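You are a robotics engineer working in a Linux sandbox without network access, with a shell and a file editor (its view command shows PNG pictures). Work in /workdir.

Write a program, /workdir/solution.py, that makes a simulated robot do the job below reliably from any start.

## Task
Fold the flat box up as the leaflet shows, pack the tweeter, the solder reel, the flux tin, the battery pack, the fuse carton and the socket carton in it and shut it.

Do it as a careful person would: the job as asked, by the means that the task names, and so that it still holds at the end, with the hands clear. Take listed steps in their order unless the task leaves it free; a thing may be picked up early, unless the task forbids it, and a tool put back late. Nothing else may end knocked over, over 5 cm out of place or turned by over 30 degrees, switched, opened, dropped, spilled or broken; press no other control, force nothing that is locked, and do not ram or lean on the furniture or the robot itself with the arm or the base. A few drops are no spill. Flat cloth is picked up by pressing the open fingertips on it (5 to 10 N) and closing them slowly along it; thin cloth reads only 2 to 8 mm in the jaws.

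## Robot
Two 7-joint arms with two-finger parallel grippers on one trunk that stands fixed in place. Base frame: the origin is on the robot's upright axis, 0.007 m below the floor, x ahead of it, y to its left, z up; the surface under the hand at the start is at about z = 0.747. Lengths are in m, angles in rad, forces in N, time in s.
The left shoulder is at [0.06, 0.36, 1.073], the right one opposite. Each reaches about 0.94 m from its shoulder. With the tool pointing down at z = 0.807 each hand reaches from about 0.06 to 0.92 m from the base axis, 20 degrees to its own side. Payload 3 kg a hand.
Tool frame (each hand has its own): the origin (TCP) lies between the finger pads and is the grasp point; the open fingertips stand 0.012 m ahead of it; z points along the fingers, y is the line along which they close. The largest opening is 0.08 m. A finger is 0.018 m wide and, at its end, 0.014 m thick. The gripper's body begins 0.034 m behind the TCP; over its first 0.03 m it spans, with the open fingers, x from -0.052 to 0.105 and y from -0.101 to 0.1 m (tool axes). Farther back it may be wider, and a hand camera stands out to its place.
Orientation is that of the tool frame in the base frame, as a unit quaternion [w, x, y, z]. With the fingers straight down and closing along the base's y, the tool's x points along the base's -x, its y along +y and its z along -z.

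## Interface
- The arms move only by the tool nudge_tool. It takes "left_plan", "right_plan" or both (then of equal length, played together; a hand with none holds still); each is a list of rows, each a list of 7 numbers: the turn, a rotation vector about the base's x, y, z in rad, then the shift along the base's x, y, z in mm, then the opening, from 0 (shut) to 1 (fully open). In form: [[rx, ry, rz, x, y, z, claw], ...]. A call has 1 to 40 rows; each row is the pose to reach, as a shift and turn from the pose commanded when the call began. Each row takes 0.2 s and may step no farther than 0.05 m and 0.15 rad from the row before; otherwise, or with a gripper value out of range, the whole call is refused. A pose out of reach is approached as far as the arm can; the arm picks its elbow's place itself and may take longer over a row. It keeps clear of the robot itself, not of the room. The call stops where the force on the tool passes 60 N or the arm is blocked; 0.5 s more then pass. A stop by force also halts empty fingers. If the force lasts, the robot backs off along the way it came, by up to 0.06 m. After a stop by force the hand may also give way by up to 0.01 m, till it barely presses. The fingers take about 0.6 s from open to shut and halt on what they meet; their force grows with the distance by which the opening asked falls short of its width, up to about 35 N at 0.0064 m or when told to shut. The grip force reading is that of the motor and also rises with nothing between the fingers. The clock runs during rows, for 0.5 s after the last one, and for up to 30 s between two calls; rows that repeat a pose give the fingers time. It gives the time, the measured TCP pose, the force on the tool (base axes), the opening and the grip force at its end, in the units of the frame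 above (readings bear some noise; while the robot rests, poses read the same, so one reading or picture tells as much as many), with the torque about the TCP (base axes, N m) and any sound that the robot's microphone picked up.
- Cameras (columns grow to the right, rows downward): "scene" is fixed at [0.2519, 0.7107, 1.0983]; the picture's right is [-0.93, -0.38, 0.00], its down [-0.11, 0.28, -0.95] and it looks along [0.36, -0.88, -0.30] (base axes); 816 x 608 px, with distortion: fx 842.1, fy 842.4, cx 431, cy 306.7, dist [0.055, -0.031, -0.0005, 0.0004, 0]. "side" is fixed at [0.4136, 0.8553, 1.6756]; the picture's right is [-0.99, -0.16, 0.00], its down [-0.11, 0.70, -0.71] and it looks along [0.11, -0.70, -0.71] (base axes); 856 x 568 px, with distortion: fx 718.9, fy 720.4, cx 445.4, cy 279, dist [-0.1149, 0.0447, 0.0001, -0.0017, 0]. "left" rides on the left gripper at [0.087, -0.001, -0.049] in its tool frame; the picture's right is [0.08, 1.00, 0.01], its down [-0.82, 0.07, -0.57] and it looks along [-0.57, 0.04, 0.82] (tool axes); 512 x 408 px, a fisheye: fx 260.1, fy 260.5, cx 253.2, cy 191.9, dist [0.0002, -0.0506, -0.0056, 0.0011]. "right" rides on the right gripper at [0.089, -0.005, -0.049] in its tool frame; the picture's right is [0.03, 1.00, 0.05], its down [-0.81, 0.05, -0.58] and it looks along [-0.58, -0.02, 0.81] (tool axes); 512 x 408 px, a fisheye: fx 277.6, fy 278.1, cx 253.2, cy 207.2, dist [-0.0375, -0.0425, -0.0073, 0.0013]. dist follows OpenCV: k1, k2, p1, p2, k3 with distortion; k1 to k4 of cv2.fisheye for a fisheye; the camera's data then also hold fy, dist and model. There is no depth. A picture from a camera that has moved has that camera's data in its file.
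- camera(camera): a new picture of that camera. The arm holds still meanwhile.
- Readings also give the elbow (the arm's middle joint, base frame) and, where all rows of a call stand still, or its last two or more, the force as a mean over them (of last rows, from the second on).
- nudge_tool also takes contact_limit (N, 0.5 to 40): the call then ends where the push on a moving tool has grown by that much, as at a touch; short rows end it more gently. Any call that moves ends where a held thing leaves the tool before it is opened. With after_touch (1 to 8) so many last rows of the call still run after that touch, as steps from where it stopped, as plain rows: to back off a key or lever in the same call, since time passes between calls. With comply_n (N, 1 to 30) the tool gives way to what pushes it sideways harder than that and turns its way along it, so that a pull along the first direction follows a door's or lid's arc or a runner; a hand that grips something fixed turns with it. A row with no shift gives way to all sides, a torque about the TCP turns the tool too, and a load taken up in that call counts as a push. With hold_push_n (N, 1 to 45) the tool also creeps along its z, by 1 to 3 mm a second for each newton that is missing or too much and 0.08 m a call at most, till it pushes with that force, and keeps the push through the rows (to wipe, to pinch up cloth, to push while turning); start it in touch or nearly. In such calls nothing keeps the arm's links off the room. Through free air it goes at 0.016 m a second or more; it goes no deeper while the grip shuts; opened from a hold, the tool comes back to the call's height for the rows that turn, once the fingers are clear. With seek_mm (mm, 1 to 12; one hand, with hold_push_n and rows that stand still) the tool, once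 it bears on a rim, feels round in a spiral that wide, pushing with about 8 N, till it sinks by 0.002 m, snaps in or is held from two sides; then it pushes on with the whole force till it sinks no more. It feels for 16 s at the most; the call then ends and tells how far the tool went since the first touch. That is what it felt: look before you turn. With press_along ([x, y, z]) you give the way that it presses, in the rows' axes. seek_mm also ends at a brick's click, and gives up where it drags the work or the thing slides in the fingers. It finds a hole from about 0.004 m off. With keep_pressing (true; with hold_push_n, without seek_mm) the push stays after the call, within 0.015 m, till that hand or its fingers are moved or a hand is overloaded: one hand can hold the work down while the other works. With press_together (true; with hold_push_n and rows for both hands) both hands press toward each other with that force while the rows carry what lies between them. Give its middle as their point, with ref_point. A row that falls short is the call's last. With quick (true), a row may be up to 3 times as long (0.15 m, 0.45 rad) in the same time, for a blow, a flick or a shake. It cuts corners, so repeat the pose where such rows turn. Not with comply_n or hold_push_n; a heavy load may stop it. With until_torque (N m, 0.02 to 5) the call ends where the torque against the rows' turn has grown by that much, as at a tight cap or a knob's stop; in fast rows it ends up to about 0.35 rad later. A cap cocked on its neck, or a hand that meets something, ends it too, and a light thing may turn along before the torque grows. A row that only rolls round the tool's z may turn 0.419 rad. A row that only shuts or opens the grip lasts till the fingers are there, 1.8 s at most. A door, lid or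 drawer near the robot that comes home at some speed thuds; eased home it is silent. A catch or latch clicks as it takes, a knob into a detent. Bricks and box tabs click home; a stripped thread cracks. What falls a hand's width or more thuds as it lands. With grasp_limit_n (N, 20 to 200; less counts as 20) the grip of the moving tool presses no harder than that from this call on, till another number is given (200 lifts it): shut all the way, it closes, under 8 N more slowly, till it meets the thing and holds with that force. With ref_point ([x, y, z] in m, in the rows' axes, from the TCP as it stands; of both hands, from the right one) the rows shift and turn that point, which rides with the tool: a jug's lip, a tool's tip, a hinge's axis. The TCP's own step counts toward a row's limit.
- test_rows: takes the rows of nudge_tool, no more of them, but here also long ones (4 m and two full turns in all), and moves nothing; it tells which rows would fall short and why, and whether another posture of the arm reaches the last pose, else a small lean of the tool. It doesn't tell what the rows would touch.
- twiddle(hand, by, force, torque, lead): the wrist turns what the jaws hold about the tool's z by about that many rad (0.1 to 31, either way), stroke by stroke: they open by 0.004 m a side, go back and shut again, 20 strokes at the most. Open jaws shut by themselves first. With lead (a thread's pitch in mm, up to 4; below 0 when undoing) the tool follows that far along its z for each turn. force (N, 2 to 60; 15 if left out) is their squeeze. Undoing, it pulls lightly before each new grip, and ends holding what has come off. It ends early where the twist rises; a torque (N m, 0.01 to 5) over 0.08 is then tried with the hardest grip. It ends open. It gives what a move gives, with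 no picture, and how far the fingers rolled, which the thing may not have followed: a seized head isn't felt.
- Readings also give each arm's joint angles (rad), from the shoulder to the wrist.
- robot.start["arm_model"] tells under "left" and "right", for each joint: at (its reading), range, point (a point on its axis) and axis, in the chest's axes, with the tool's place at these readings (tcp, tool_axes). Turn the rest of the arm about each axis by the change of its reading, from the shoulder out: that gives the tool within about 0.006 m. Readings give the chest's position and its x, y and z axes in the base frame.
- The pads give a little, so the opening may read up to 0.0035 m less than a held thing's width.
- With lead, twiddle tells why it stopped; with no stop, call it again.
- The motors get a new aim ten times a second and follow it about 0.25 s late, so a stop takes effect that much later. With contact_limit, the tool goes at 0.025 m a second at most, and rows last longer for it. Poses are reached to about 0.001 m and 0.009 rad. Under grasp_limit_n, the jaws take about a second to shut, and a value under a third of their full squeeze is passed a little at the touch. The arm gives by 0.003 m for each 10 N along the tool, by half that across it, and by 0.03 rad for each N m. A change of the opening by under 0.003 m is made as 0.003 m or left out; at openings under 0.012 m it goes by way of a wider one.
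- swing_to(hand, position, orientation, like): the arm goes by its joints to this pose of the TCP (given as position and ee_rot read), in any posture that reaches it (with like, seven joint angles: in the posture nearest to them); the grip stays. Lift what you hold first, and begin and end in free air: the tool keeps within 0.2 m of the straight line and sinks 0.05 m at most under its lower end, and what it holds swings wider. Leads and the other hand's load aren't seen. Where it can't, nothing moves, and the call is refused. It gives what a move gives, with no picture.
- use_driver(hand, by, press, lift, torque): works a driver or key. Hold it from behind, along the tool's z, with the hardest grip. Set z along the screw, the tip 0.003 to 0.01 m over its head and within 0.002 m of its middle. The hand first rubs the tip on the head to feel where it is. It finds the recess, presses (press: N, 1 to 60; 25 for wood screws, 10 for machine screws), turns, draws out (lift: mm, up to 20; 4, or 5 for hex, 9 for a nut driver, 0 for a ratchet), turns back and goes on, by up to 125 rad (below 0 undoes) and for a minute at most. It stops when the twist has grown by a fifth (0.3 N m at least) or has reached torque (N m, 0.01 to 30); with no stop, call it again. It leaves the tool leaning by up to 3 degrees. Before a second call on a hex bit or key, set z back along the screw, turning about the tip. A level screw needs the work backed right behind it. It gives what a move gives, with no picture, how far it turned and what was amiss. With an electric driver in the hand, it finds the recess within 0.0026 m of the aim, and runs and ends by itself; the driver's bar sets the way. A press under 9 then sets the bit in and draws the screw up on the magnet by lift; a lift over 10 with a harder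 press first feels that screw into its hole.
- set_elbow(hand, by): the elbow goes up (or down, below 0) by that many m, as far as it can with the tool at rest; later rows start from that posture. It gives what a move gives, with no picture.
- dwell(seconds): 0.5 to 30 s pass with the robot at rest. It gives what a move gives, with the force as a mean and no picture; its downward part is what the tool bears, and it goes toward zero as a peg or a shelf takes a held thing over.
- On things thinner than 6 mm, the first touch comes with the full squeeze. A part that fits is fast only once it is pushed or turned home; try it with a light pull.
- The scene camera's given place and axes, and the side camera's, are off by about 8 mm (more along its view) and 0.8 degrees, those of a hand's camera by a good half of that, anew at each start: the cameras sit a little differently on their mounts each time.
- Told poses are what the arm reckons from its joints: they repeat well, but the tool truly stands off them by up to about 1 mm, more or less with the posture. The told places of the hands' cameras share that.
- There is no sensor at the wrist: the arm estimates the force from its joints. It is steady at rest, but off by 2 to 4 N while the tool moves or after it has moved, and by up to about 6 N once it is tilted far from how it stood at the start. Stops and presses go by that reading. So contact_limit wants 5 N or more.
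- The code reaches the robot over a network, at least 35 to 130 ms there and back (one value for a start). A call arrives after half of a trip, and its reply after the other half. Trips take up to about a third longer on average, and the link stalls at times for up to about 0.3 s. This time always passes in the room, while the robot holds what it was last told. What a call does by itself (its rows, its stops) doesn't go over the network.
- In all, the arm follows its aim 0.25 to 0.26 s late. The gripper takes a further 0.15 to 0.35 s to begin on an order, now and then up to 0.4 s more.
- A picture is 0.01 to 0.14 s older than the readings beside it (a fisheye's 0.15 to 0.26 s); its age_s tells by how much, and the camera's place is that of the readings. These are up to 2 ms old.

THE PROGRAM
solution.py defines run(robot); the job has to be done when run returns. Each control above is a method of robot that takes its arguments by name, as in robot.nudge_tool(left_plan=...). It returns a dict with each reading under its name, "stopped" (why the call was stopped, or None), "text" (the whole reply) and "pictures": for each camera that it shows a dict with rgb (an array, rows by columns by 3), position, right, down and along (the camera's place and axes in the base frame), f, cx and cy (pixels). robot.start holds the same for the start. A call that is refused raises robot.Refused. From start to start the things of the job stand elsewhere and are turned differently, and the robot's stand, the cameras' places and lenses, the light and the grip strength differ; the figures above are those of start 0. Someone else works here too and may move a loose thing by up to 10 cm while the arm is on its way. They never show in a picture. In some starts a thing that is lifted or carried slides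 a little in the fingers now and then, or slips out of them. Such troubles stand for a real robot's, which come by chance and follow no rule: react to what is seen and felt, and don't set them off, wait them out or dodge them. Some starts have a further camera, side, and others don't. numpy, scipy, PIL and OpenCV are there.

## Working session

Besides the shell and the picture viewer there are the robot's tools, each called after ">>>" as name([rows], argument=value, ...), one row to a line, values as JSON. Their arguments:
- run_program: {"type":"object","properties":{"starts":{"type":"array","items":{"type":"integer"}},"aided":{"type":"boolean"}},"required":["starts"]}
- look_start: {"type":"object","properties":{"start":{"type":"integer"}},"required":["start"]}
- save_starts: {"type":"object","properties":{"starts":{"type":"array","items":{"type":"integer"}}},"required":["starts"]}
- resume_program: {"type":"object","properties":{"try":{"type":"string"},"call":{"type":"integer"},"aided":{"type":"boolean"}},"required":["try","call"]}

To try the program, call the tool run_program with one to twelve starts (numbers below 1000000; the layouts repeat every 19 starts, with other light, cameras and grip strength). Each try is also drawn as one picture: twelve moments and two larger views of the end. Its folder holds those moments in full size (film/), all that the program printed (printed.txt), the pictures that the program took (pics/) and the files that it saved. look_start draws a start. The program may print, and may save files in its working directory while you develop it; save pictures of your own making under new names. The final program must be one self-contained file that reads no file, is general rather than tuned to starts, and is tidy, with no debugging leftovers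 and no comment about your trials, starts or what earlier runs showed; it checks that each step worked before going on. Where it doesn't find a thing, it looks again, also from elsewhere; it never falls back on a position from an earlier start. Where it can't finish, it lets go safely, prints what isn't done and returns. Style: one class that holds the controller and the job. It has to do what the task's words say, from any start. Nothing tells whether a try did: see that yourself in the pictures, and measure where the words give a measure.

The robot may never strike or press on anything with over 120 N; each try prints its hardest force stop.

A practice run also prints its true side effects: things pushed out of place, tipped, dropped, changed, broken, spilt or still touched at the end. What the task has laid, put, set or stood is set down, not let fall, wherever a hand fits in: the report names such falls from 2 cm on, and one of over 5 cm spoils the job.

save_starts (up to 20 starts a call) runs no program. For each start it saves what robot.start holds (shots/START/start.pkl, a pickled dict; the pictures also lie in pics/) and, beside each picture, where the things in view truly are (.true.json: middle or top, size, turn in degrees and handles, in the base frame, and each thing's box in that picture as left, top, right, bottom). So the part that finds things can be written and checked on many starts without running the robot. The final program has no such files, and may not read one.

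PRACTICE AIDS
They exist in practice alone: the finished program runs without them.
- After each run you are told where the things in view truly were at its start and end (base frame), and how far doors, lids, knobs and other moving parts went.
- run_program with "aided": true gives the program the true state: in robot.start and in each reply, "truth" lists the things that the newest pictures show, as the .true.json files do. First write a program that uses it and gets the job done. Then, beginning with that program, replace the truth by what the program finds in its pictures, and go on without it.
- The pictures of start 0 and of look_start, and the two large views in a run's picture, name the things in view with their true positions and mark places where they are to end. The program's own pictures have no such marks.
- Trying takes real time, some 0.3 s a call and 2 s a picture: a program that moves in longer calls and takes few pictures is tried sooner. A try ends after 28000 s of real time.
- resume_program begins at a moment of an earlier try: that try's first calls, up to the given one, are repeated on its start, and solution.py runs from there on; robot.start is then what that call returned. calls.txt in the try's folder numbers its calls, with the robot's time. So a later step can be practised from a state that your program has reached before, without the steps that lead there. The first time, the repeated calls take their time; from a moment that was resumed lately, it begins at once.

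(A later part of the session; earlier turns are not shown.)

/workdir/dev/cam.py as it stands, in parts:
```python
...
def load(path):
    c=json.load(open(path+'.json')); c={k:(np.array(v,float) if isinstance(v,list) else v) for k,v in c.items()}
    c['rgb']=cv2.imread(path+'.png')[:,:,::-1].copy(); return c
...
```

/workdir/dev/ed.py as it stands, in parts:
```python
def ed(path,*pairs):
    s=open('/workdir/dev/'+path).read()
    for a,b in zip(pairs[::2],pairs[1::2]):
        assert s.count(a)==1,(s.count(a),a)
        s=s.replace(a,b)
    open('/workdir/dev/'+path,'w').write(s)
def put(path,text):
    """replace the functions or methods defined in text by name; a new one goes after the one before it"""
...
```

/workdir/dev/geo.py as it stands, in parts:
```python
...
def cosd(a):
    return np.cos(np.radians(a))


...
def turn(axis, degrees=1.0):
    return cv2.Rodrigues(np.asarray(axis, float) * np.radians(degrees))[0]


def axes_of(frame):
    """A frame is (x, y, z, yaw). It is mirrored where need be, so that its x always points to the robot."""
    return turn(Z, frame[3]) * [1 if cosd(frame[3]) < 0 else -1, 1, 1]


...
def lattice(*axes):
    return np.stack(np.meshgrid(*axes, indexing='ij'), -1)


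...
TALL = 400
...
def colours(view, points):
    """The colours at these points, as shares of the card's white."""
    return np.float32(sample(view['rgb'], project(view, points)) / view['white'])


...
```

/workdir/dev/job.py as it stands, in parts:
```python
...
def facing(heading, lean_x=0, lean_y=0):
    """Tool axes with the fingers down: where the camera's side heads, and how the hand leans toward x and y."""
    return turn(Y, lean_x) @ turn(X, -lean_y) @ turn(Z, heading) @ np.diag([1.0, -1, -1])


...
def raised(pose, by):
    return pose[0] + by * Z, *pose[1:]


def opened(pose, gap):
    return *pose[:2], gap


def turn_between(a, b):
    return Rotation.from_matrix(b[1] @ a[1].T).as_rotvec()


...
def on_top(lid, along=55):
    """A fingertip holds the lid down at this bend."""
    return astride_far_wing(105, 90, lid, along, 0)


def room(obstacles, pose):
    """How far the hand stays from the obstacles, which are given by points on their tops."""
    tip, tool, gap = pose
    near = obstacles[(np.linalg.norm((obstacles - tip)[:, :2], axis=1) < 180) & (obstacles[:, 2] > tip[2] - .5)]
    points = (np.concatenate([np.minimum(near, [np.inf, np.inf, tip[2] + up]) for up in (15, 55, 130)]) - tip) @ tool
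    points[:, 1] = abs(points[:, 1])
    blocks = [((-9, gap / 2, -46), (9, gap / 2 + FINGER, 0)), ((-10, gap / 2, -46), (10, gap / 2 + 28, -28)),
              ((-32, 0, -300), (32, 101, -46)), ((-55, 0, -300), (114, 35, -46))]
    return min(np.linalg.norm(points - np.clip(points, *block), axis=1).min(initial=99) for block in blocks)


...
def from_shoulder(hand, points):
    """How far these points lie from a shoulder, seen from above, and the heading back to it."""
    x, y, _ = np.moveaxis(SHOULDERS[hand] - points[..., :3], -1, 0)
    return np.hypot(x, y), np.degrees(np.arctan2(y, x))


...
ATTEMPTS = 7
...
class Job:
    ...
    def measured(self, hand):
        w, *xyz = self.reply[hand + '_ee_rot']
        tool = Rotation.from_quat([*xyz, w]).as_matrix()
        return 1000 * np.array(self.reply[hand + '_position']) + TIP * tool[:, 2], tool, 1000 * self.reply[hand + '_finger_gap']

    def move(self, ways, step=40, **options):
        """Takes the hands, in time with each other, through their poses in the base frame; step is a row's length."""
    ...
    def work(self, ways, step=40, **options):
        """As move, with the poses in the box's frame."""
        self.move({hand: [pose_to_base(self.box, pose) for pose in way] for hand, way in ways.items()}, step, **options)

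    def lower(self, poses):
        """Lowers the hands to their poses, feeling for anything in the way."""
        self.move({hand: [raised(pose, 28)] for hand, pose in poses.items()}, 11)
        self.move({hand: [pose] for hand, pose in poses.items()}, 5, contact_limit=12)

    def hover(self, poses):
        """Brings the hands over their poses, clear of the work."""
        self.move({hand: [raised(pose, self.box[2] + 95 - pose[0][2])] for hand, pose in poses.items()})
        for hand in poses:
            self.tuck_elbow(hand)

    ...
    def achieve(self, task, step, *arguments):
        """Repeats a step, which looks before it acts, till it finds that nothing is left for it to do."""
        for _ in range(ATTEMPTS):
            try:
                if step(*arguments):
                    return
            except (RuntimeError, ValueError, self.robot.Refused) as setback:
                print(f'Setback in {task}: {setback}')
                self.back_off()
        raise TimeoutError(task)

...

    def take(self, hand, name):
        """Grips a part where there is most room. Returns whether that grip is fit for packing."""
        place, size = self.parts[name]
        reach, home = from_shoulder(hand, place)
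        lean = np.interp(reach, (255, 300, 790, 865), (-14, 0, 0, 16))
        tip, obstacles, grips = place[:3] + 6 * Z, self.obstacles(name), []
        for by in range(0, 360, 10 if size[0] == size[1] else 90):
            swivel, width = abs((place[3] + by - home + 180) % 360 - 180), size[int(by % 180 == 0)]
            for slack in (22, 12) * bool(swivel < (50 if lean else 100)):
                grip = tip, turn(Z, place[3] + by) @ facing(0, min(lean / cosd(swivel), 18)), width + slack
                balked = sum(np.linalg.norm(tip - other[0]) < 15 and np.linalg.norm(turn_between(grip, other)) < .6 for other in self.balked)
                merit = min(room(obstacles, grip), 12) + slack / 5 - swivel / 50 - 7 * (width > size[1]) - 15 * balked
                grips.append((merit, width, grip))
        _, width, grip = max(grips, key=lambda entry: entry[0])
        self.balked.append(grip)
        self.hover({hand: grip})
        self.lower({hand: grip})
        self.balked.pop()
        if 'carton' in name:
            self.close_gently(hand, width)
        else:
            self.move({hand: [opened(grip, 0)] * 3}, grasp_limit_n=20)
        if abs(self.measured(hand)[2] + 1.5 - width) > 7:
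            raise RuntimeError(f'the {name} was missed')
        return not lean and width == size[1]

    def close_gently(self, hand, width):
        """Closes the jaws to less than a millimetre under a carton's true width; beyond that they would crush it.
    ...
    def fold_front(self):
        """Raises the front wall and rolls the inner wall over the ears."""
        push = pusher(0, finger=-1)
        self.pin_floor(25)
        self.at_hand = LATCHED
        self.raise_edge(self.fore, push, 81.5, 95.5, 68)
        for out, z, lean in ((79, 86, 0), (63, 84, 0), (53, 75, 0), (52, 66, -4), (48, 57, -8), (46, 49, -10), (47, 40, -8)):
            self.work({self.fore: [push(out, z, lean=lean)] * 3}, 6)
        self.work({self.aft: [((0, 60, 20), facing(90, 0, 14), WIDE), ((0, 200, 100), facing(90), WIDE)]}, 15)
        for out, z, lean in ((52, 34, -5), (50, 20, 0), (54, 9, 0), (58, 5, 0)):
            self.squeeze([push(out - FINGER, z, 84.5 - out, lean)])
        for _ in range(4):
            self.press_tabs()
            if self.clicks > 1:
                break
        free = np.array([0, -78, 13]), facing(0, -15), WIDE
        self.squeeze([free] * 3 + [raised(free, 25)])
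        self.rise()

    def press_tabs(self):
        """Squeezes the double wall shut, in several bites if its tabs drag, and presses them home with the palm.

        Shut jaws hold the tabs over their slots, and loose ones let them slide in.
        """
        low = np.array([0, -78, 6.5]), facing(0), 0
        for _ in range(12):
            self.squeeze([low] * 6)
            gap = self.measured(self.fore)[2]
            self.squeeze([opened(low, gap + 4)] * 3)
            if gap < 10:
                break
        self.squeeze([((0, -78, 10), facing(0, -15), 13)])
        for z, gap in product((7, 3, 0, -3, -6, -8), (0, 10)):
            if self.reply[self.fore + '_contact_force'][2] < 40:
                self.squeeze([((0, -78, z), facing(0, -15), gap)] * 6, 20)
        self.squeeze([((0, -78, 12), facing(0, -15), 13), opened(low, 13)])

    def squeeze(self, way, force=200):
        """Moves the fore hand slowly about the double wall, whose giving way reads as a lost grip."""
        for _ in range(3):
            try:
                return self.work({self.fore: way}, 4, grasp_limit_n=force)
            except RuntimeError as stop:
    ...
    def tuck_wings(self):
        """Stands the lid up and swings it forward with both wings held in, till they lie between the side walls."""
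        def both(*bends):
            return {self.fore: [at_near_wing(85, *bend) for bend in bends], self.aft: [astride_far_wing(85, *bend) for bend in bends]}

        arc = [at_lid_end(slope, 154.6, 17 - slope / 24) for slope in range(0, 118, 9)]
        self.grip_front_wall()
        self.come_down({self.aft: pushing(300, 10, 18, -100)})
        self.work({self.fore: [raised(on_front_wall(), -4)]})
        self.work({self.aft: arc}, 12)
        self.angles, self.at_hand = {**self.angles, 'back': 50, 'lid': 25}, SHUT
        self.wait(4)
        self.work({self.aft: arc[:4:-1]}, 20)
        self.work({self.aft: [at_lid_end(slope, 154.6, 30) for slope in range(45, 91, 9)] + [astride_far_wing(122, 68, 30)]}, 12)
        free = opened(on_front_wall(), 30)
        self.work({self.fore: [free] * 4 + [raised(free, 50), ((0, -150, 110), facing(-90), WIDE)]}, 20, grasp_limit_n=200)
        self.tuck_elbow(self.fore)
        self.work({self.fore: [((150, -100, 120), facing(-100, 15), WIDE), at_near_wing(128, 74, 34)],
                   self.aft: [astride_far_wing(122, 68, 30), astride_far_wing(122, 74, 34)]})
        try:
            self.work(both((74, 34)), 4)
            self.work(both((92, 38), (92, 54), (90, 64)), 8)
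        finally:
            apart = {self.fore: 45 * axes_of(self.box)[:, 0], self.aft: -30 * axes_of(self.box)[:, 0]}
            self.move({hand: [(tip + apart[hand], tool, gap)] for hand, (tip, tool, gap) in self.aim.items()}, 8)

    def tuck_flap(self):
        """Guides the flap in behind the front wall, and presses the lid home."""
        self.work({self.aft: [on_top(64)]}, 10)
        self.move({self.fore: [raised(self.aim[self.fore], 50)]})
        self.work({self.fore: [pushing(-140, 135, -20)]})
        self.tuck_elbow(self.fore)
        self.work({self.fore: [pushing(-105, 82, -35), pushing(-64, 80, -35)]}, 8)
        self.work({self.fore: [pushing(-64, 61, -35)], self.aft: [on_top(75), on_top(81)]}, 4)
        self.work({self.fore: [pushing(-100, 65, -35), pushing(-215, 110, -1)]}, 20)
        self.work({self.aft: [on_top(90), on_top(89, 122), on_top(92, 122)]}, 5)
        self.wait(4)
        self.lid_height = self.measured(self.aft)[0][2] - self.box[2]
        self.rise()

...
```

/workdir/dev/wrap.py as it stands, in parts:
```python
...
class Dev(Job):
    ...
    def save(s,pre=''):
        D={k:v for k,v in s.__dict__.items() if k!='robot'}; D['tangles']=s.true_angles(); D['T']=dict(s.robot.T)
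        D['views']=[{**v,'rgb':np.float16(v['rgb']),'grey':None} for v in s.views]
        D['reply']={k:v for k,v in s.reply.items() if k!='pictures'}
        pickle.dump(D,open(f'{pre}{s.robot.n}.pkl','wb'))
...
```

```bash
cd /workdir/dev; cp job.py job_ctx11.py; cat ed.py | head -30; python - <<'E'
from ed import *
put('job.py','''    def press_tabs(self):
        """Squeezes the double wall shut, in several bites if its tabs drag, and presses them home with the palm.

        Firm jaws hold the tabs over their slots; jaws that only just touch let them slide all the way in.
        """
        def palm(z, gap):
            return (0, -78, z), facing(0, -15), gap

        low = (0, -78, 6.5), facing(0), 0
        for _ in range(12):
            self.squeeze([low] * 6)
            thickness = self.measured(self.fore)[2]
            self.squeeze([opened(low, thickness + 4)] * 3)
            if thickness < 10:
                break
        for gap in (0, thickness):
            self.squeeze([palm(10, thickness + 4)] * 3)
            self.squeeze([palm(9, gap)] * 6, 20)
            for z in (3, -2, -5, -7, -9):
                if self.reply[self.fore + '_contact_force'][2] < 39:
                    self.squeeze([palm(z, gap)], 20)
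        self.squeeze([palm(11, 13), opened(low, 13)])
''')
ed('job.py','''        for _ in range(4):
            self.press_tabs()''','''        for _ in range(ATTEMPTS):
            self.press_tabs()''')
E
ls ../runs/074_start9/242.pkl ../runs/092_start4/248.pkl ../runs/096_start18/281.pkl; grep "#" ../runs/092_start4/rep.txt | cut -c1-20 | tr '\n' ' '; grep "#" ../runs/096_start18/rep.txt | cut -c1-20 | tr '\n' ' '; ./S 096_start16; ./S 096_start15
```

```text
def ed(path,*pairs):
    s=open('/workdir/dev/'+path).read()
    for a,b in zip(pairs[::2],pairs[1::2]):
        assert s.count(a)==1,(s.count(a),a)
        s=s.replace(a,b)
    open('/workdir/dev/'+path,'w').write(s)
def put(path,text):
    """replace the functions or methods defined in text by name; a new one goes after the one before it"""
    import re
    s=open('/workdir/dev/'+path).read(); text=text.strip('\n'); ind=re.match(' *',text).group(); end=None
    for blk in re.split(r'\n+(?=%sdef )'%ind,text):
        name=re.match(r' *def (\w+)',blk).group(1)
        m=re.search(r'^%sdef %s\(.*(\n+%s .*)*'%(ind,name,ind),s,re.M)
        if m: a,b=m.span()
        else: a=b=end; blk=('\n\n' if ind else '\n\n\n')+blk
        s=s[:a]+blk+s[b:]; end=a+len(blk)
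    open('/workdir/dev/'+path,'w').write(s)
def cut(path,*names):
    import re
    s=open('/workdir/dev/'+path).read()
    for name in names:
        m=re.search(r'^( *)def %s\(.*(\n+\1 .*)*\n+'%name,s,re.M); s=s[:m.start()]+s[m.end():]
    open('/workdir/dev/'+path,'w').write(s)
../runs/074_start9/242.pkl
../runs/092_start4/248.pkl
../runs/096_start18/281.pkl
25 35s #0 1.00 b[0.  160 268s #1 1.00 b[0 180 311s #2 1.00 b[1 208 364s #3 1.00 b[1 218 384s #4 0.96 b[0 231 414s #5 0.00 b[- 248 448s #6 0.00 b[- 312 554s #7 0.98 b[1 326 584s #8 0.00 b[1 346 619s #9 0.00 b[0 371 669s #10 0.98 b[ 387 702s #11 0.99 b[ 412 755s #12 0.99 b[ 438 807s #13 1.00 b[ 464 871s #14 0.99 b[ 745 1385s #15 0.00 b 761 1416s #16 0.97 b 792 1500s #17 0.94 b 24 32s #0 1.00 b[0.  227 493s #1 0.92 b[3 254 546s #2 0.91 b[2 281 599s #3 0.91 b[1 297 630s #4 0.85 b[3 330 686s #5 0.00 b[2 347 717s #6 0.00 b[2 557 1146s #7 0.00 b[ == 096_start16
25 #0 1.00 |57 #1 1.00 |78 #2 1.00 s+=42/44|107 #3 1.00 s-=50/48|124 #4 0.95 s-=82/80 s+=82/81|137 #5 0.00 fe+=80/84 s+=78/81|154 #6 0.00 fe-=79/80| ! 187 press_tabs heard: click, click| ! 194 press_tabs (left: the held thing left the tool; the commanded pose is now the |202 #7 0.93 in=89/72 to=90/72 fr=89/82 fe-=90/88 fe+=90/87 s-=89/88 s+=89/88|217 #8 0.00 be+=92/90|238 #9 0.00 be-=92/90|265 #10 0.86 li=9/10 ba=36/36|282 #11 0.90 li=3/3 ba=2/3|309 #12 0.93 w+=53/52|349 #13 0.88 w-=55/54|378 #14 0.91 fl=95/96 ba=5/3| ! 486 lower (left: touch| ! 495 lower (left: touch| ! 502 lower (left: touch| ! 509 lower (left: touch| ! 515 lower (left: 66 N | ! 522 lower (left: touch| ! 529 lower (left: touch|530 #15 0.00 |
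== 096_start15
25 #0 1.00 |152 #1 1.00 |174 #2 1.00 s+=40/42|199 #3 1.00 s-=51/50|215 #4 0.99 s-=83/82 s+=81/81|228 #5 0.00 s+=78/81 fe+=81/84|244 #6 0.00 fe-=79/76| ! 276 press_tabs heard: click, click| ! 283 press_tabs (left: the held thing left the tool; the commanded pose is now the |290 #7 0.97 in=89/90 fe-=90/91 to=90/92 fr=89/88 s-=89/88 s+=89/88 fe+=90/89|305 #8 0.00 be+=91/90|323 #9 0.00 be-=91/90|346 #10 0.92 li=8/7 ba=36/38|362 #11 0.96 li=3/3 ba=3/3|387 #12 0.96 w+=48/47|426 #13 0.91 w-=57/56|453 #14 0.92 fl=95/80|707 #15 0.00 |727 #16 0.92 in=92/90 to=87/92 ba=5/3|759 #17 1.00 li=89/87 w+=95/81 ba=91/89 w-=87/84|
```

```bash
cd /workdir/dev; ls ../runs/096_start15/film | head -30; ./F 096_start15 735 759 | cut -c1-150; grep "lower:" ../runs/096_start16/log.txt | awk '$1>=484' | cut -c1-90
```

```text
00_0s.png
01_50s.png
02_99s.png
03_142s.png
04_230s.png
05_358s.png
06_549s.png
07_714s.png
08_880s.png
09_1032s.png
10_1272s.png
11_1536s.png
736 tuck_wings:840 l[0 -78 22] f[2 -1 11] g10 b[0 0 2]
737 tuck_wings:841 l[-1 -77 22] f[1 -1 11] g10 r[-100 30 171] f[-3 2 4] b[0 1 2] li=25 ba=90
738 tuck_wings:843 l[-1 -77 22] f[2 -2 11] g10 b[0 1 2]
739 tuck_wings:844 l[-1 -77 22] f[2 -2 11] g10 r[-100 232 113] f[-1 0 2] b[0 1 2]
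740 tuck_wings:845 l[-1 -77 22] f[1 -2 11] g10 r[-86 82 163] f[-1 0 2] b[0 1 2] li=16 ba=78
741 tuck_wings:847 l[0 -149 110] f[-1 0 2] b[0 1 2]
743 tuck_wings:849 l[177 29 133] f[-1 -1 1] r[-86 57 158] f[1 1 1] b[0 -1 2] ba=86
744 tuck_wings:852 l[138 29 133] f[10 -3 2] g78 r[-52 58 159] f[-12 1 0] b[6 -4 2] li=18 w+=114 ba=84 w-=86
745 tuck_wings:853 l[140 -48 67] f[16 -11 -1] g78 r[-56 -17 97] f[-16 8 8] b[-1 6 6] y7 t3 li=64 w+=95 ba=89 w-=95
746 tuck_wings:856 l[182 -46 68] f[-1 -1 2] r[-78 -23 93] f[0 -2 1] b[-20 1 2] y4 ba=90 w-=87
747 tuck_flap:860 r[-65 42 73] f[0 -2 2] b[-11 53 2] y4 li=76
748 tuck_flap:861 l[181 -46 116] f[0 -1 1] b[-11 53 2] y4
749 tuck_flap:862 l[0 -149 132] f[1 -1 1] b[-11 53 2] y4
750 tuck_flap:864 l[0 -71 75] f[0 -1 -1] b[-11 53 2] y4
751 tuck_flap:865 l[1 -71 56] f[0 -1 3] r[-67 37 71] f[3 9 26] b[-13 48 2] y4 in=91
752 tuck_flap:866 l[0 -224 110] f[1 -2 1] b[-12 50 2] y4 to=89 li=85
753 tuck_flap:867 r[-65 -32 48] f[0 3 7] b[-13 42 2] y4 li=89
754 tuck_flap:868 b[-13 42 2] y4
755 rise:243 l[0 -223 110] f[0 -1 1] r[-65 -31 110] f[-1 0 0] b[-13 42 2] y4
485 875s lower:224 l[-124 -362 38] f[ 1 -1 13] g51 b[1 1 1] y0
486 876s lower:225 l[-125 -362 37] f[-1 -0 3] g51 b[1 1 1] y0
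494 888s lower:224 l[-124 -361 34] f[-2 -2 3] g69 b[1 1 1] y0
495 890s lower:225 l[-125 -362 26] f[-1 -1 6] g69 b[1 1 1] y0
501 899s lower:224 l[-124 -361 38] f[ 1 -3 11] g51 b[1 1 1] y0
502 900s lower:225 l[-125 -362 37] f[-1 -2 3] g51 b[1 1 1] y0
508 911s lower:224 l[-124 -363 34] f[-2 -0 4] g67 b[1 1 1] y0
509 912s lower:225 l[-124 -363 26] f[-1 -0 5] g67 b[1 1 1] y0
515 923s lower:224 l[-125 -361 39] f[-1 -0 3] g51 b[1 1 1] y0
521 933s lower:224 l[-123 -362 34] f[ 0 -1 4] g67 b[1 1 1] y0
522 934s lower:225 l[-124 -362 26] f[-0 -1 4] g67 b[1 1 1] y0
528 945s lower:224 l[-125 -362 38] f[ 4 -2 14] g51 b[1 1 1] y0
529 946s lower:225 l[-124 -362 38] f[-2 -1 3] g51 b[1 1 1] y0
```

```bash
cd /workdir/dev; python - <<'E'
from PIL import Image
a=Image.open('../runs/096_start15/film.png'); print(a.size)
b=Image.open('../runs/096_start16/film.png')
W,H=a.size
im=Image.new('RGB',(W,2*int(H*.42)))
im.paste(a.crop((0,int(H*.58),W,H)),(0,0)); im.paste(b.crop((0,int(H*.58),W,H)),(0,int(H*.42)))
im.save('a.png'); print(im.size)
E
```

```text
(1280, 1000)
(1280, 840)
```

View /workdir/dev/a.png

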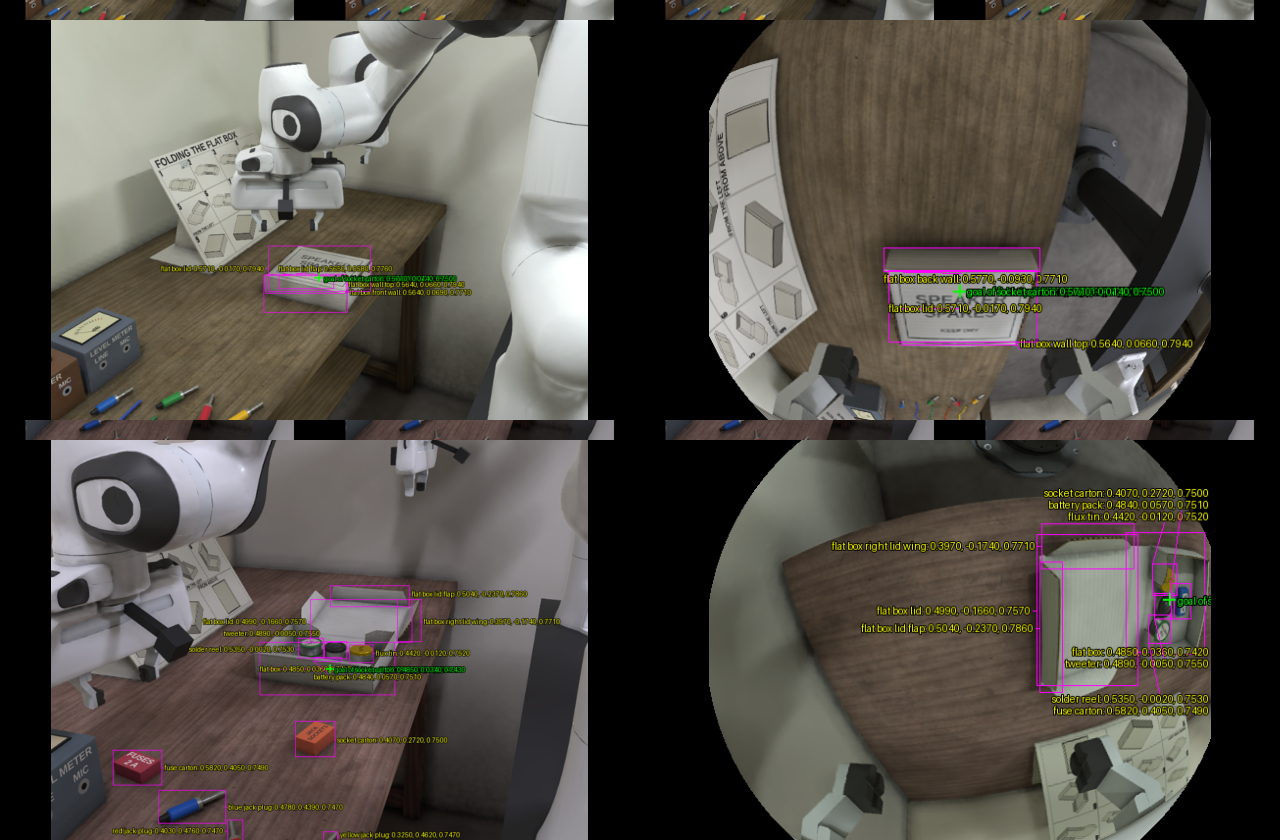

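```bash
cd /workdir/dev; for r in 092_start12 092_start17 092_start1 092_start4 096_start13 096_start14 096_start6; do echo == $r; grep "tuck_wings\|tuck_flap" ../runs/$r/log.txt | tail -12 | sed -n '2,5p;9p;11p' | cut -d' ' -f1,4- | sed 's/\[ /[/g; s/ g[78][0-9]//g; s/-0\b/0/g' ; done; python - <<'E'
import pickle
D=pickle.load(open('../runs/096_start15/759.pkl','rb'))
for k,v in D['T'].items(): print(k,v['centre'],v.get('now',v.get('yaw')))
E
```

```text
== 092_start12
1047 l[139 30 134] f[14 -3 0] r[-52 58 159] f[-10 1 0] b[6 -2 2] y0 w-=86 w+=114
1048 l[141 -48 67] f[18 -9 -1] r[-56 -18 97] f[-16 8 7] b[-3 5 4] y7 t1 w-=94 li=61 w+=94 ba=90
1049 l[182 -46 67] f[0 0 0] r[-77 -23 92] f[3 0 3] b[-9 0 2] y8 w-=86 w+=86
1050 r[-65 41 73] f[1 -1 2] b[-9 0 2] y8 li=64
1054 l[1 -72 55] f[1 0 -1] r[-65 36 61] f[2 2 10] b[-10 0 2] y8 fl=127 li=74
1056 r[-65 -33 47] f[3 3 9] b[-11 -51 2] y8 fl=94 li=90
== 092_start17
1031 l[136 30 134] f[11 -4 1] r[-51 57 159] f[-9 1 0] b[9 -6 2] y4 w-=88 li=18 w+=116 ba=83
1032 l[140 -45 68] f[16 0 1] r[-53 -22 96] f[-13 1 3] b[2 12 12] y16 t7 li=66 w+=91 ba=90
1033 l[182 -46 67] f[-1 1 0] r[-77 -23 92] f[2 0 0] b[-5 8 2] y15 w-=86 li=63
1034 r[-65 42 73] f[-1 0 0] b[-4 9 2] y15 li=66 w+=87
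1039 l[0 -71 55] f[0 -3 -3] r[-65 36 61] f[1 3 10] b[-6 8 2] y15 fl=131 li=76
1041 r[-65 -31 47] f[0 3 6] b[-6 -34 2] y15 fl=94 li=90
== 092_start1
862 l[137 29 133] f[7 -4 1] r[-51 58 159] f[-11 1 -1] b[4 -2 1] y1 w-=97 ba=84 w+=112
863 l[142 -47 67] f[12 -7 1] r[-55 -19 98] f[-17 5 6] b[1 6 6] y8 t3 w-=94 li=70 w+=95
864 l[182 -46 67] f[-1 -1 3] r[-78 -23 93] f[-1 0 -1] b[-2 6 1] y8 w-=86 ba=87 li=68 w+=87
865 r[-65 42 73] f[-2 0 0] b[-2 5 1] y8 be-=89
870 l[1 -72 56] f[-3 -2 -2] r[-65 36 61] f[3 2 11] b[-2 5 1] y8 fl=119 ba=90 li=76
872 r[-65 -31 47] f[1 2 6] b[-3 -23 1] y8 be-=91 li=90
== 092_start4
778 l[136 29 133] f[10 -3 2] r[-51 58 159] f[-8 3 0] b[2 0 1] y0 w-=100 li=18 w+=110
779 l[141 -49 68] f[19 -10 1] r[-55 -19 97] f[-17 8 6] b[0 3 6] y5 t3 li=70 w+=95 ba=84
780 l[181 -46 67] f[0 1 1] r[-77 -24 92] f[0 0 0] b[0 4 1] y6 w-=86 li=67 w+=86 ba=87
781 r[-65 42 73] f[0 1 1] b[0 4 1] y6 be-=89
785 l[1 -72 55] f[3 -1 -1] r[-64 36 62] f[6 3 12] b[-1 4 1] y6 fl=120 li=75 ba=90
787 r[-65 -32 47] f[0 2 5] b[-2 -3 1] y7 fl=95 li=90
== 096_start13
987 l[-51 58 159] f[-8 2 0] r[136 29 133] f[8 -2 0] b[4 -3 1] y-2 w+=112 li=18 ba=84 w-=98
988 l[-57 -19 99] f[-19 7 7] r[139 -48 70] f[16 -7 -1] b[0 6 8] y-8 t4 w+=95 li=70 w-=93
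989 l[-77 -23 92] f[-1 1 2] r[181 -46 67] f[-2 0 1] b[-4 6 1] y-10 w+=87 li=65 ba=88 w-=87
990 l[-65 42 72] f[-2 1 4] b[-4 6 1] y-10 li=69 be-=90
995 l[-64 36 61] f[1 4 12] r[1 -72 55] f[-2 -1 -2] b[-5 5 1] y-10 li=76 fl=124
997 l[-65 -33 46] f[0 3 4] b[-5 -8 1] y-10 li=90
== 096_start14
952 l[137 29 134] f[9 -1 -3] r[-52 57 159] f[-10 0 -1] b[5 -3 2] y1 w+=113 li=18 ba=84 w-=89
953 l[141 -48 67] f[15 -6 -3] r[-55 -20 97] f[-15 3 3] b[0 5 7] y8 t3 w+=95 li=68 ba=86 w-=92
954 l[182 -46 67] f[0 1 -2] r[-78 -23 92] f[-2 -2 -1] b[-3 5 2] y8 w+=87 li=66 ba=89 w-=87
955 r[-66 41 73] f[0 -3 1] b[-3 5 2] y8
960 l[1 -72 55] f[0 0 -6] r[-66 36 61] f[2 0 11] b[-4 5 2] y8 li=75 fl=120 ba=90
962 r[-66 -32 47] f[1 -1 4] b[-5 -35 2] y8 li=90 fl=94
== 096_start6
910 l[136 30 133] f[10 -2 4] r[-52 58 159] f[-8 0 0] b[4 -4 1] y1 w-=93 li=19 ba=83 w+=114
911 l[140 -47 65] f[14 -3 -1] r[-56 -20 97] f[-16 2 5] b[-2 10 7] y9 t4 w-=88 li=66 ba=89 w+=95
912 l[181 -47 67] f[-3 1 2] r[-78 -23 92] f[1 1 0] b[-7 6 1] y8 li=64 w+=87
913 r[-65 42 73] f[0 0 3] b[-8 8 1] y8 li=67
917 l[1 -72 55] f[-1 -2 0] r[-65 36 61] f[2 2 10] b[-9 7 1] y7 li=77 fl=114
919 r[-65 -32 47] f[2 1 8] b[-9 -31 1] y8 li=90 fl=94
flat box [0.571, -0.012, 0.749] -175.0
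tweeter [0.574, -0.056, 0.76] -112.0Traceback (most recent call last):
  File "<stdin>", line 3, in <module>
KeyError: 'centre'
```

```bash
cd /workdir/dev; python - <<'E'
from ed import *
ed('job.py','''apart = {self.fore: 45 * axes_of(self.box)[:, 0], self.aft: -30 * axes_of(self.box)[:, 0]}''','''apart = {self.fore: axes_of(self.box) @ [45, 0, 0], self.aft: axes_of(self.box) @ [-30, 0, 3]}''',
'''self.work({self.aft: [on_top(64)]}, 10)''','''self.work({self.aft: [raised(on_top(64), 8), on_top(64)]}, 10)''',
'''[on_top(90), on_top(89, 122), on_top(92, 122)]''','''[on_top(90), on_top(84), on_top(86, 122), on_top(92, 122)]''')
E
cat hv2.py; ls ../runs/096_start16/c4*.pkl; cat cv.py
```

```text
import sys,pickle,warnings; warnings.simplefilter('ignore')
from job import *
ims=[]
for a in sys.argv[1:]:
    D=pickle.load(open(f'../runs/{a}.pkl','rb')); V=[{**v,'rgb':np.float32(v['rgb'])} for v in D['views']]
    top=np.nan_to_num(np.nanmedian([colours(v,CELLS+D['box'][2]*Z) for v in V],0))[...,::-1]*200; h=chart_bench(V,D['box'])[2]
    o=top.copy(); o[h>0]=o[h>0]*.5+[100,0,0]; o[h>=TALL]=top[h>=TALL]*.5+[0,0,120]
    ims+= [o[::-1,::-1]]
ims+=[0*ims[0]]*(-len(ims)%3)
cv2.imwrite('a.png',np.vstack([np.hstack(ims[i:i+3]) for i in range(0,len(ims),3)]).clip(0,255))
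../runs/096_start16/c407.pkl
../runs/096_start16/c41.pkl
../runs/096_start16/c414.pkl
../runs/096_start16/c428.pkl
../runs/096_start16/c438.pkl
../runs/096_start16/c451.pkl
../runs/096_start16/c457.pkl
../runs/096_start16/c471.pkl
../runs/096_start16/c483.pkl
../runs/096_start16/c491.pkl
../runs/096_start16/c499.pkl
# cv.py word run/N ... : close-ups at or just after call N
import sys,pickle,numpy as np,cv2,os
ims=[]
for a in sys.argv[2:]:
    r,n=a.split('/'); n=int(n)
    while not os.path.exists(f'/workdir/runs/{r}/c{n}.pkl'): n+=1
    D=pickle.load(open(f'/workdir/runs/{r}/c{n}.pkl','rb'))
    I=np.float32(D['views'][0]['rgb']); ims.append(np.uint8(np.clip(I*(255 if I.max()<2 else 1),0,255))[...,::-1]); w=sys.argv[1]
    print(r,n,{k[:4]:(np.round(p[0]).tolist(),np.round(p[1]).tolist()) for k,p in D['parts'].items() if w in k},[(k[:4],t['centre'],t['yaw'],t['tilt']) for k,t in D['T'].items() if w in k and k in D['parts']])
n=min(len(ims),3)
while len(ims)%n: ims.append(ims[0]*0)
cv2.imwrite('a.png',np.vstack([np.hstack(ims[i:i+n]) for i in range(0,len(ims),n)]))
```

```bash
cd /workdir/dev; cat > mv.py <<'E'
import sys,pickle,warnings; warnings.simplefilter('ignore')
from job import *
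ims=[]
for a in sys.argv[1:]:
    D=pickle.load(open(f'../runs/{a}.pkl','rb')); V=[{**v,'rgb':np.float32(v['rgb'])} for v in D['views']]
    G=lattice(np.arange(380,880,2.),np.arange(220,720,2.),[0])[:,:,0]
    top=np.nan_to_num(colours(V[0],G+D['box'][2]*Z))[...,::-1]*230; o=np.uint8(top.clip(0,255)).copy()
    h=D['heights'][45:170,255:380]; h=cv2.resize(np.uint8(h>=TALL),(250,250),interpolation=0)
    cv2.drawContours(o,cv2.findContours(h,cv2.RETR_LIST,cv2.CHAIN_APPROX_NONE)[0],-1,(0,0,255),1)
    o=o[::-1,::-1].copy(); cv2.putText(o,a.split('start')[1].split('/')[0],(215,240),0,.6,(0,255,255),2)
    ims+=[o]
ims+=[0*ims[0]]*(-len(ims)%5)
cv2.imwrite('a.png',np.vstack([np.hstack(ims[i:i+5]) for i in range(0,len(ims),5)]))
E
python - <<'E'
import glob,os
best={}
for f in sorted(glob.glob('/workdir/runs/*/rep.txt')):
    for l in open(f):
        if ' #0 ' in l:
            r=f.split('/')[3]; best[int(r.split('start')[1])]=r+'/'+l.split()[0]
open('/workdir/dev/surveys.txt','w').write(' '.join(v for k,v in sorted(best.items())))
print(best)
E
python mv.py $(cat surveys.txt)
```

```text
{1: '092_start1/25', 13: '096_start13/24', 18: '096_start18/24', 8: '096_start8/24', 6: '096_start6/24', 10: '074_start10/23', 11: '074_start11/25', 2: '074_start2/25', 5: '074_start5/26', 7: '074_start7/25', 9: '074_start9/26', 0: '092_start0/26', 12: '092_start12/26', 17: '092_start17/25', 3: '096_start3/25', 4: '092_start4/25', 14: '096_start14/25', 15: '096_start15/25', 16: '096_start16/25'}
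```

View /workdir/dev/a.png

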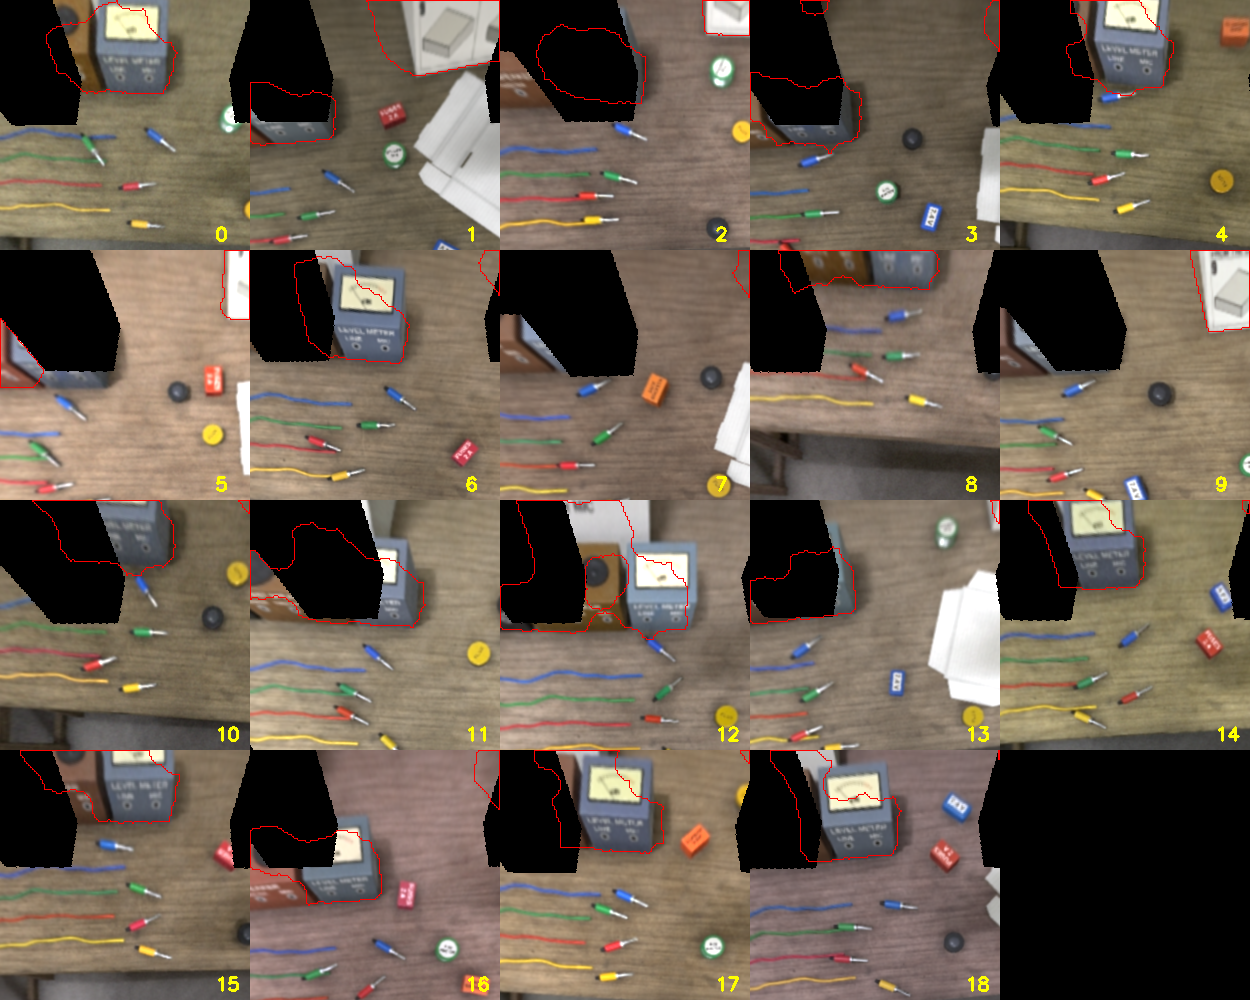

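```bash
cd /workdir/dev; python - <<'E'
from ed import *
ed('job.py','''    return min(np.linalg.norm(points - np.clip(points, *block), axis=1).min(initial=99) for block in blocks)''',
'''    beyond = np.array([np.maximum(low - points, points - high) for low, high in blocks])
    return np.min(np.linalg.norm(beyond.clip(0), axis=2) + beyond.max(2).clip(None, 0), initial=99)''')
put('job.py','''    def take(self, hand, name):
        """Grips a part where there is most room. Returns whether that grip is fit for packing."""
        place, size = self.parts[name]
        reach, home = from_shoulder(hand, place)
        stretch = np.interp(reach, (255, 300, 790, 865), (-14, 0, 0, 16))
        tip, obstacles, grips = place[:3] + 6 * Z, self.obstacles(name), []
        for by, slack in product(range(0, 360, 10 if size[0] == size[1] else 90), (22, 12)):
            swivel, width = abs((place[3] + by - home + 180) % 360 - 180), size[int(by % 180 == 0)]
            for lean in [min(stretch / cosd(swivel), 18)] * bool(swivel < 50) if stretch else (0, -15, 15) * bool(swivel < 110):
                grip, fit = (tip, turn(Z, place[3] + by) @ facing(0, lean), width + slack), not lean and width == size[1]
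                balked = sum(np.linalg.norm(tip - other[0]) < 15 and np.linalg.norm(turn_between(grip, other) * [3, 3, 1]) < .6
                             for other in self.balked)
                merit = min(room(obstacles, grip), 12) + slack / 5 - swivel / 50 - abs(lean) / 9 + 7 * fit - 15 * balked
                grips.append((merit, width, grip, fit))
        _, width, grip, fit = max(grips, key=lambda entry: entry[0])
        self.balked.append(grip)
        self.hover({hand: grip})
        self.lower({hand: grip})
        self.balked.pop()
        if 'carton' in name:
            self.close_gently(hand, width)
        else:
            self.move({hand: [opened(grip, 0)] * 3}, grasp_limit_n=20)
        if abs(self.measured(hand)[2] + 1.5 - width) > 7:
            raise RuntimeError(f'the {name} was missed')
        return fit
''')
E
ls ../runs/096_start16/4*.pkl; ./R 096_start16/480:15:18
```

```text
../runs/096_start16/411.pkl
../runs/096_start16/433.pkl
../runs/096_start16/45.pkl
../runs/096_start16/454.pkl
../runs/096_start16/479.pkl
```

```bash
cd /workdir/dev; ./R 096_start16/479:15:18
```

```text
(no output)
```

>>> resume_program(try="096_start16", call=479, aided=true)

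```text
start 16: the program ran to its end; ended at 1574 s after 354 calls; force stops 0; side effects: none; picture: runs/103_start16/film.png
truly, at the start (base frame, m): flat box middle [0.563, 0.021, 0.742], turned -173.0 degrees; tweeter middle [0.629, -0.316, 0.752], turned 96.0 degrees; flat box inside top [0.563, 0.02, 0.743], turned -173.0 degrees; solder reel middle [0.476, 0.327, 0.75], turned 78.0 degrees; flux tin middle [0.56, -0.401, 0.749], turned 67.0 degrees; battery pack middle [0.645, -0.414, 0.748], turned -15.0 degrees; fuse carton middle [0.582, 0.405, 0.749], turned 172.0 degrees; socket carton middle [0.407, 0.272, 0.75], turned -101.0 degrees; flat box lid flap middle [0.598, -0.275, 0.742], turned to 0.0 degrees (shut 90.0, open 0.0); flat box lid middle [0.587, -0.181, 0.742], turned to 0.0 degrees (shut 90.0, open 0.0); flat box inner wall middle [0.545, 0.176, 0.742], turned to 0.0 degrees (shut 90.0, open 0.0); flat box right lid wing middle [0.479, -0.196, 0.742], turned to 0.0 degrees (shut 90.0, open 0.0); flat box wall top middle [0.548, 0.15, 0.742], turned to -0.0 degrees (shut 90.0, open 0.0); flat box front wall middle [0.551, 0.125, 0.742], turned to -0.0 degrees (shut 90.0, open 0.0); flat box left front ear middle [0.669, 0.141, 0.742], turned to -0.0 degrees (shut 90.0, open 0.0); flat box left lid wing middle [0.696, -0.171, 0.742], turned to 0.0 degrees (shut 90.0, open 0.0)
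truly, at the end (base frame, m): flat box middle [0.56, 0.062, 0.742], turned -168.0 degrees; tweeter middle [0.567, 0.014, 0.755], turned 110.0 degrees; flat box inside top [0.56, 0.061, 0.743], turned -168.0 degrees; solder reel middle [0.613, 0.025, 0.753], turned 59.0 degrees; flux tin middle [0.522, 0.0, 0.752], turned 115.0 degrees; battery pack middle [0.553, 0.076, 0.751], turned 14.0 degrees; fuse carton middle [0.496, 0.064, 0.752], turned -167.0 degrees; socket carton middle [0.611, 0.091, 0.753], turned 12.0 degrees; flat box wall top middle [0.543, 0.139, 0.787], turned to 91.0 degrees (shut 90.0, open 0.0); flat box front wall middle [0.542, 0.142, 0.764], turned to 89.4 degrees (shut 90.0, open 0.0); flat box inner wall middle [0.544, 0.135, 0.765], turned to 88.1 degrees (shut 90.0, open 0.0); flat box lid flap middle [0.545, 0.13, 0.764], turned to 94.5 degrees (shut 90.0, open 0.0); flat box right front ear middle [0.476, 0.124, 0.765], turned to 89.6 degrees (shut 90.0, open 0.0); flat box lid middle [0.56, 0.058, 0.784], turned to 91.4 degrees (shut 90.0, open 0.0); flat box left front ear middle [0.609, 0.154, 0.765], turned to 89.6 degrees (shut 90.0, open 0.0); flat box right lid wing middle [0.469, 0.04, 0.767], turned to 87.5 degrees (shut 90.0, open 0.0)
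truly, parts that move: flat box lid flap turns from 90 (shut) to 0 (open) degrees: 0 at the start, 0 to 160.7 on the way, 94.5 at the end; flat box lid turns from 90 (shut) to 0 (open) degrees: 0 at the start, -0.1 to 91.4 on the way, 91.4 at the end; flat box inner wall turns from 90 (shut) to 0 (open) degrees: 0 at the start, 0 to 109.1 on the way, 88.1 at the end; flat box right lid wing turns from 90 (shut) to 0 (open) degrees: 0 at the start, 0 to 116.5 on the way, 87.5 at the end; flat box wall top turns from 90 (shut) to 0 (open) degrees: -0 at the start, -0 to 98.7 on the way, 91 at the end; flat box front wall turns from 90 (shut) to 0 (open) degrees: -0 at the start, -0 to 94.3 on the way, 89.4 at the end; flat box left front ear turns from 90 (shut) to 0 (open) degrees: -0 at the start, -10.9 to 137.3 on the way, 89.6 at the end; flat box left lid wing turns from 90 (shut) to 0 (open) degrees: 0 at the start, 0 to 104.7 on the way, 87.5 at the end
Setback in packing the socket carton: the socket carton was missed
```

```bash
cd /workdir/dev; ./S 103; cat cg.py; python cg.py 103_start16; grep -v close_gently ../runs/103_start16/log.txt | grep "lower:225\|take\|carry:47[0-9]" | cut -c1-80 | head -30
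```

```text
== 103_start16
 ! 633 close_gently (left: the held thing left the tool; the commanded pose is now the| ! 694 look_from heard: thud|779 #15 0.00 |800 #16 0.89 in=92/72 to=87/72|833 #17 0.93 li=91/89 in=88/72 w+=88/82 to=91/72 w-=88/83 ba=91/87|
import sys,glob,re,itertools
for d in sorted(glob.glob(f'/workdir/runs/{sys.argv[1]}*')):
    L=[l.split() for l in open(d+'/log.txt')]
    print(d.split('/')[-1],[(g[0][0],len(g)//3) for k,g in((k,list(g)) for k,g in itertools.groupby(L,lambda l:l[2].startswith('close_gently'))) if k])
103_start16 [('501', 16), ('562', 16), ('633', 1), ('710', 9)]
499 897s lower:225 l[-124 -361 34] f[-1 -2 3] g69 b[1 1 1] y0
551 1032s lower:225 l[-103 -285 37] f[-0 -0 3] g46 b[1 1 1] y0
553 1036s carry:478 l[-102 -285 34] f[-1 -1 2] g58 b[1 1 1] y0
554 1038s carry:479 l[-102 -284 99] f[-0 1 2] g58 b[1 1 1] y0
560 1047s lower:225 l[-102 -286 34] f[-2 -1 3] g51 b[1 1 1] y0
612 1181s lower:225 l[ 59 -22 40] f[-2 -1 5] g30 b[1 1 1] y0
614 1185s carry:478 l[ 59 -22 37] f[-2 -0 3] g42 b[1 1 1] y0
615 1186s carry:479 l[ 59 -22 102] f[-1 0 2] g42 b[1 1 1] y0
631 1210s lower:225 l[ 60 -241 34] f[-1 -1 4] g42 b[1 1 1] y0
708 1311s lower:225 l[-184 -178 34] f[ 0 -1 3] g52 b[1 1 1] y0
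739 1389s lower:225 l[-59 -21 40] f[-2 0 3] g31 b[1 1 1] y0
741 1393s carry:478 l[-59 -22 37] f[-1 -1 1] g43 b[1 1 1] y0
742 1395s carry:479 l[-59 -22 102] f[-2 1 2] g43 b[1 1 1] y0
790 1467s lower:225 l[ 0 -78 50] f[-2 0 3] g30 b[1 1 1] y0
803 1493s lower:225 l[ -0 -78 50] f[-2 -1 3] g30 b[1 1 1] y0
807 1501s lower:225 r[-100 309 36] f[-0 0 1] g80 b[1 1 1] y0
```

```bash
cd /workdir/dev; awk '$1>=620&&$1<=708' ../runs/103_start16/log.txt | grep -v tuck_elbow | cut -d' ' -f1,3- | sed 's/\[ /[/g; s/ b\[.*//; s/-0\b/0/g' | cut -c1-100; python cv.py socket 103_start16/620 103_start16/640 103_start16/650
```

```text
621 look_from:287 l[-9 -140 220] f[-2 1 2] g80 r[-45 240 240] f[1 2 0] g80
627 close_up:376 l[-10 -140 130] f[-1 0 2] g80 r[75 374 249] f[0 0 0] g80
628 look_from:287 l[43 -232 130] f[-1 0 3] g80
630 hover:230 l[60 -241 95] f[-2 0 4] g42
631 lower:225 l[60 -241 34] f[-1 -1 4] g42
632 lower:226 l[60 -241 6] f[-1 -1 4] g42
633 close_gently:444 l[60 -240 8] f[-2 0 2] g31
634 close_gently:445
635 close_gently:448 l[60 -241 8] f[-2 0 3] g30
636 rise:244 l[60 -241 110] f[-1 0 2] g40 r[74 375 250] f[0 0 -1] g80
637 close_up:376 l[61 -241 130] f[0 0 2] g80 r[74 375 250] f[0 0 -1] g80
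638 look_from:287 l[42 -235 130] f[-1 -1 3] g80
640 close_up:376 l[42 -235 130] f[-1 -1 2] g80 r[75 375 250] f[0 0 -1] g80
641 look_from:287 l[-15 13 129] f[-1 -1 3] g80
645 look_from:287 l[10 -364 329] f[-3 0 1] g80 r[59 334 329] f[0 1 1] g80
654 look_from:287 l[-131 -224 309] f[-2 -1 3] g80 r[-92 314 309] f[0 1 0] g80
659 look_from:287 l[-43 -131 280] f[-3 -1 1] g80 r[-19 208 280] f[0 0 1] g80
663 close_up:376 l[-44 -130 130] f[-2 -1 2] g80 r[75 374 250] f[-2 -1 0] g80
664 look_from:287 l[108 -460 130] f[-1 1 2] g80
666 look_from:287 l[11 -364 329] f[-3 -1 3] g80 r[59 333 329] f[1 0 1] g80
669 look_from:287 l[-131 -224 309] f[-2 -1 2] g80 r[-93 314 309] f[-1 2 0] g80
673 look_from:287 l[-43 -130 279] f[-1 -1 3] g80 r[-20 208 280] f[0 3 2] g80
677 look_from:287 l[10 -364 329] f[-2 -1 2] g80 r[59 334 329] f[-1 0 1] g80
681 look_from:287 l[-131 -224 309] f[-2 1 3] g80 r[-92 314 310] f[0 2 0] g80
686 look_from:287 l[-43 -130 279] f[-2 0 3] g80 r[-19 209 280] f[0 1 2] g80
690 look_from:287 l[10 -364 329] f[-3 -1 2] g80 r[58 333 330] f[1 0 0] g80
694 look_from:287 l[-131 -225 309] f[-2 -1 2] g80 r[-93 314 309] f[0 0 0] g80
699 look_from:287 l[-43 -130 279] f[-3 -1 2] g80 r[-20 208 280] f[0 1 1] g80
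703 close_up:376 l[-44 -130 130] f[-1 1 4] g80 r[75 374 251] f[0 0 -1] g80
704 look_from:287 l[-202 -173 130] f[-1 0 2] g80
707 hover:230 l[-185 -179 95] f[-2 0 2] g52
708 lower:225 l[-184 -178 34] f[0 -1 3] g52
103_start16 620 {'sock': ([408.0, 270.0, 741.0, 258.0], [46.0, 30.0, 19.0])} [('sock', [0.407, 0.272, 0.75], -101.0, 0)]
103_start16 644 {'sock': ([486.0, 37.0, 741.0, 184.0], [56, 56, 23])} [('sock', [0.487, 0.005, 0.873], -37.0, 2)]
103_start16 665 {'sock': ([328.0, 480.0, 741.0, 180.0], [56, 56, 23])} [('sock', [0.357, 0.466, 0.873], 24.0, 1)]/workdir/dev/cv.py:8: RuntimeWarning: invalid value encountered in cast
  I=np.float32(D['views'][0]['rgb']); ims.append(np.uint8(np.clip(I*(255 if I.max()<2 else 1),0,255))[...,::-1]); w=sys.argv[1]
```

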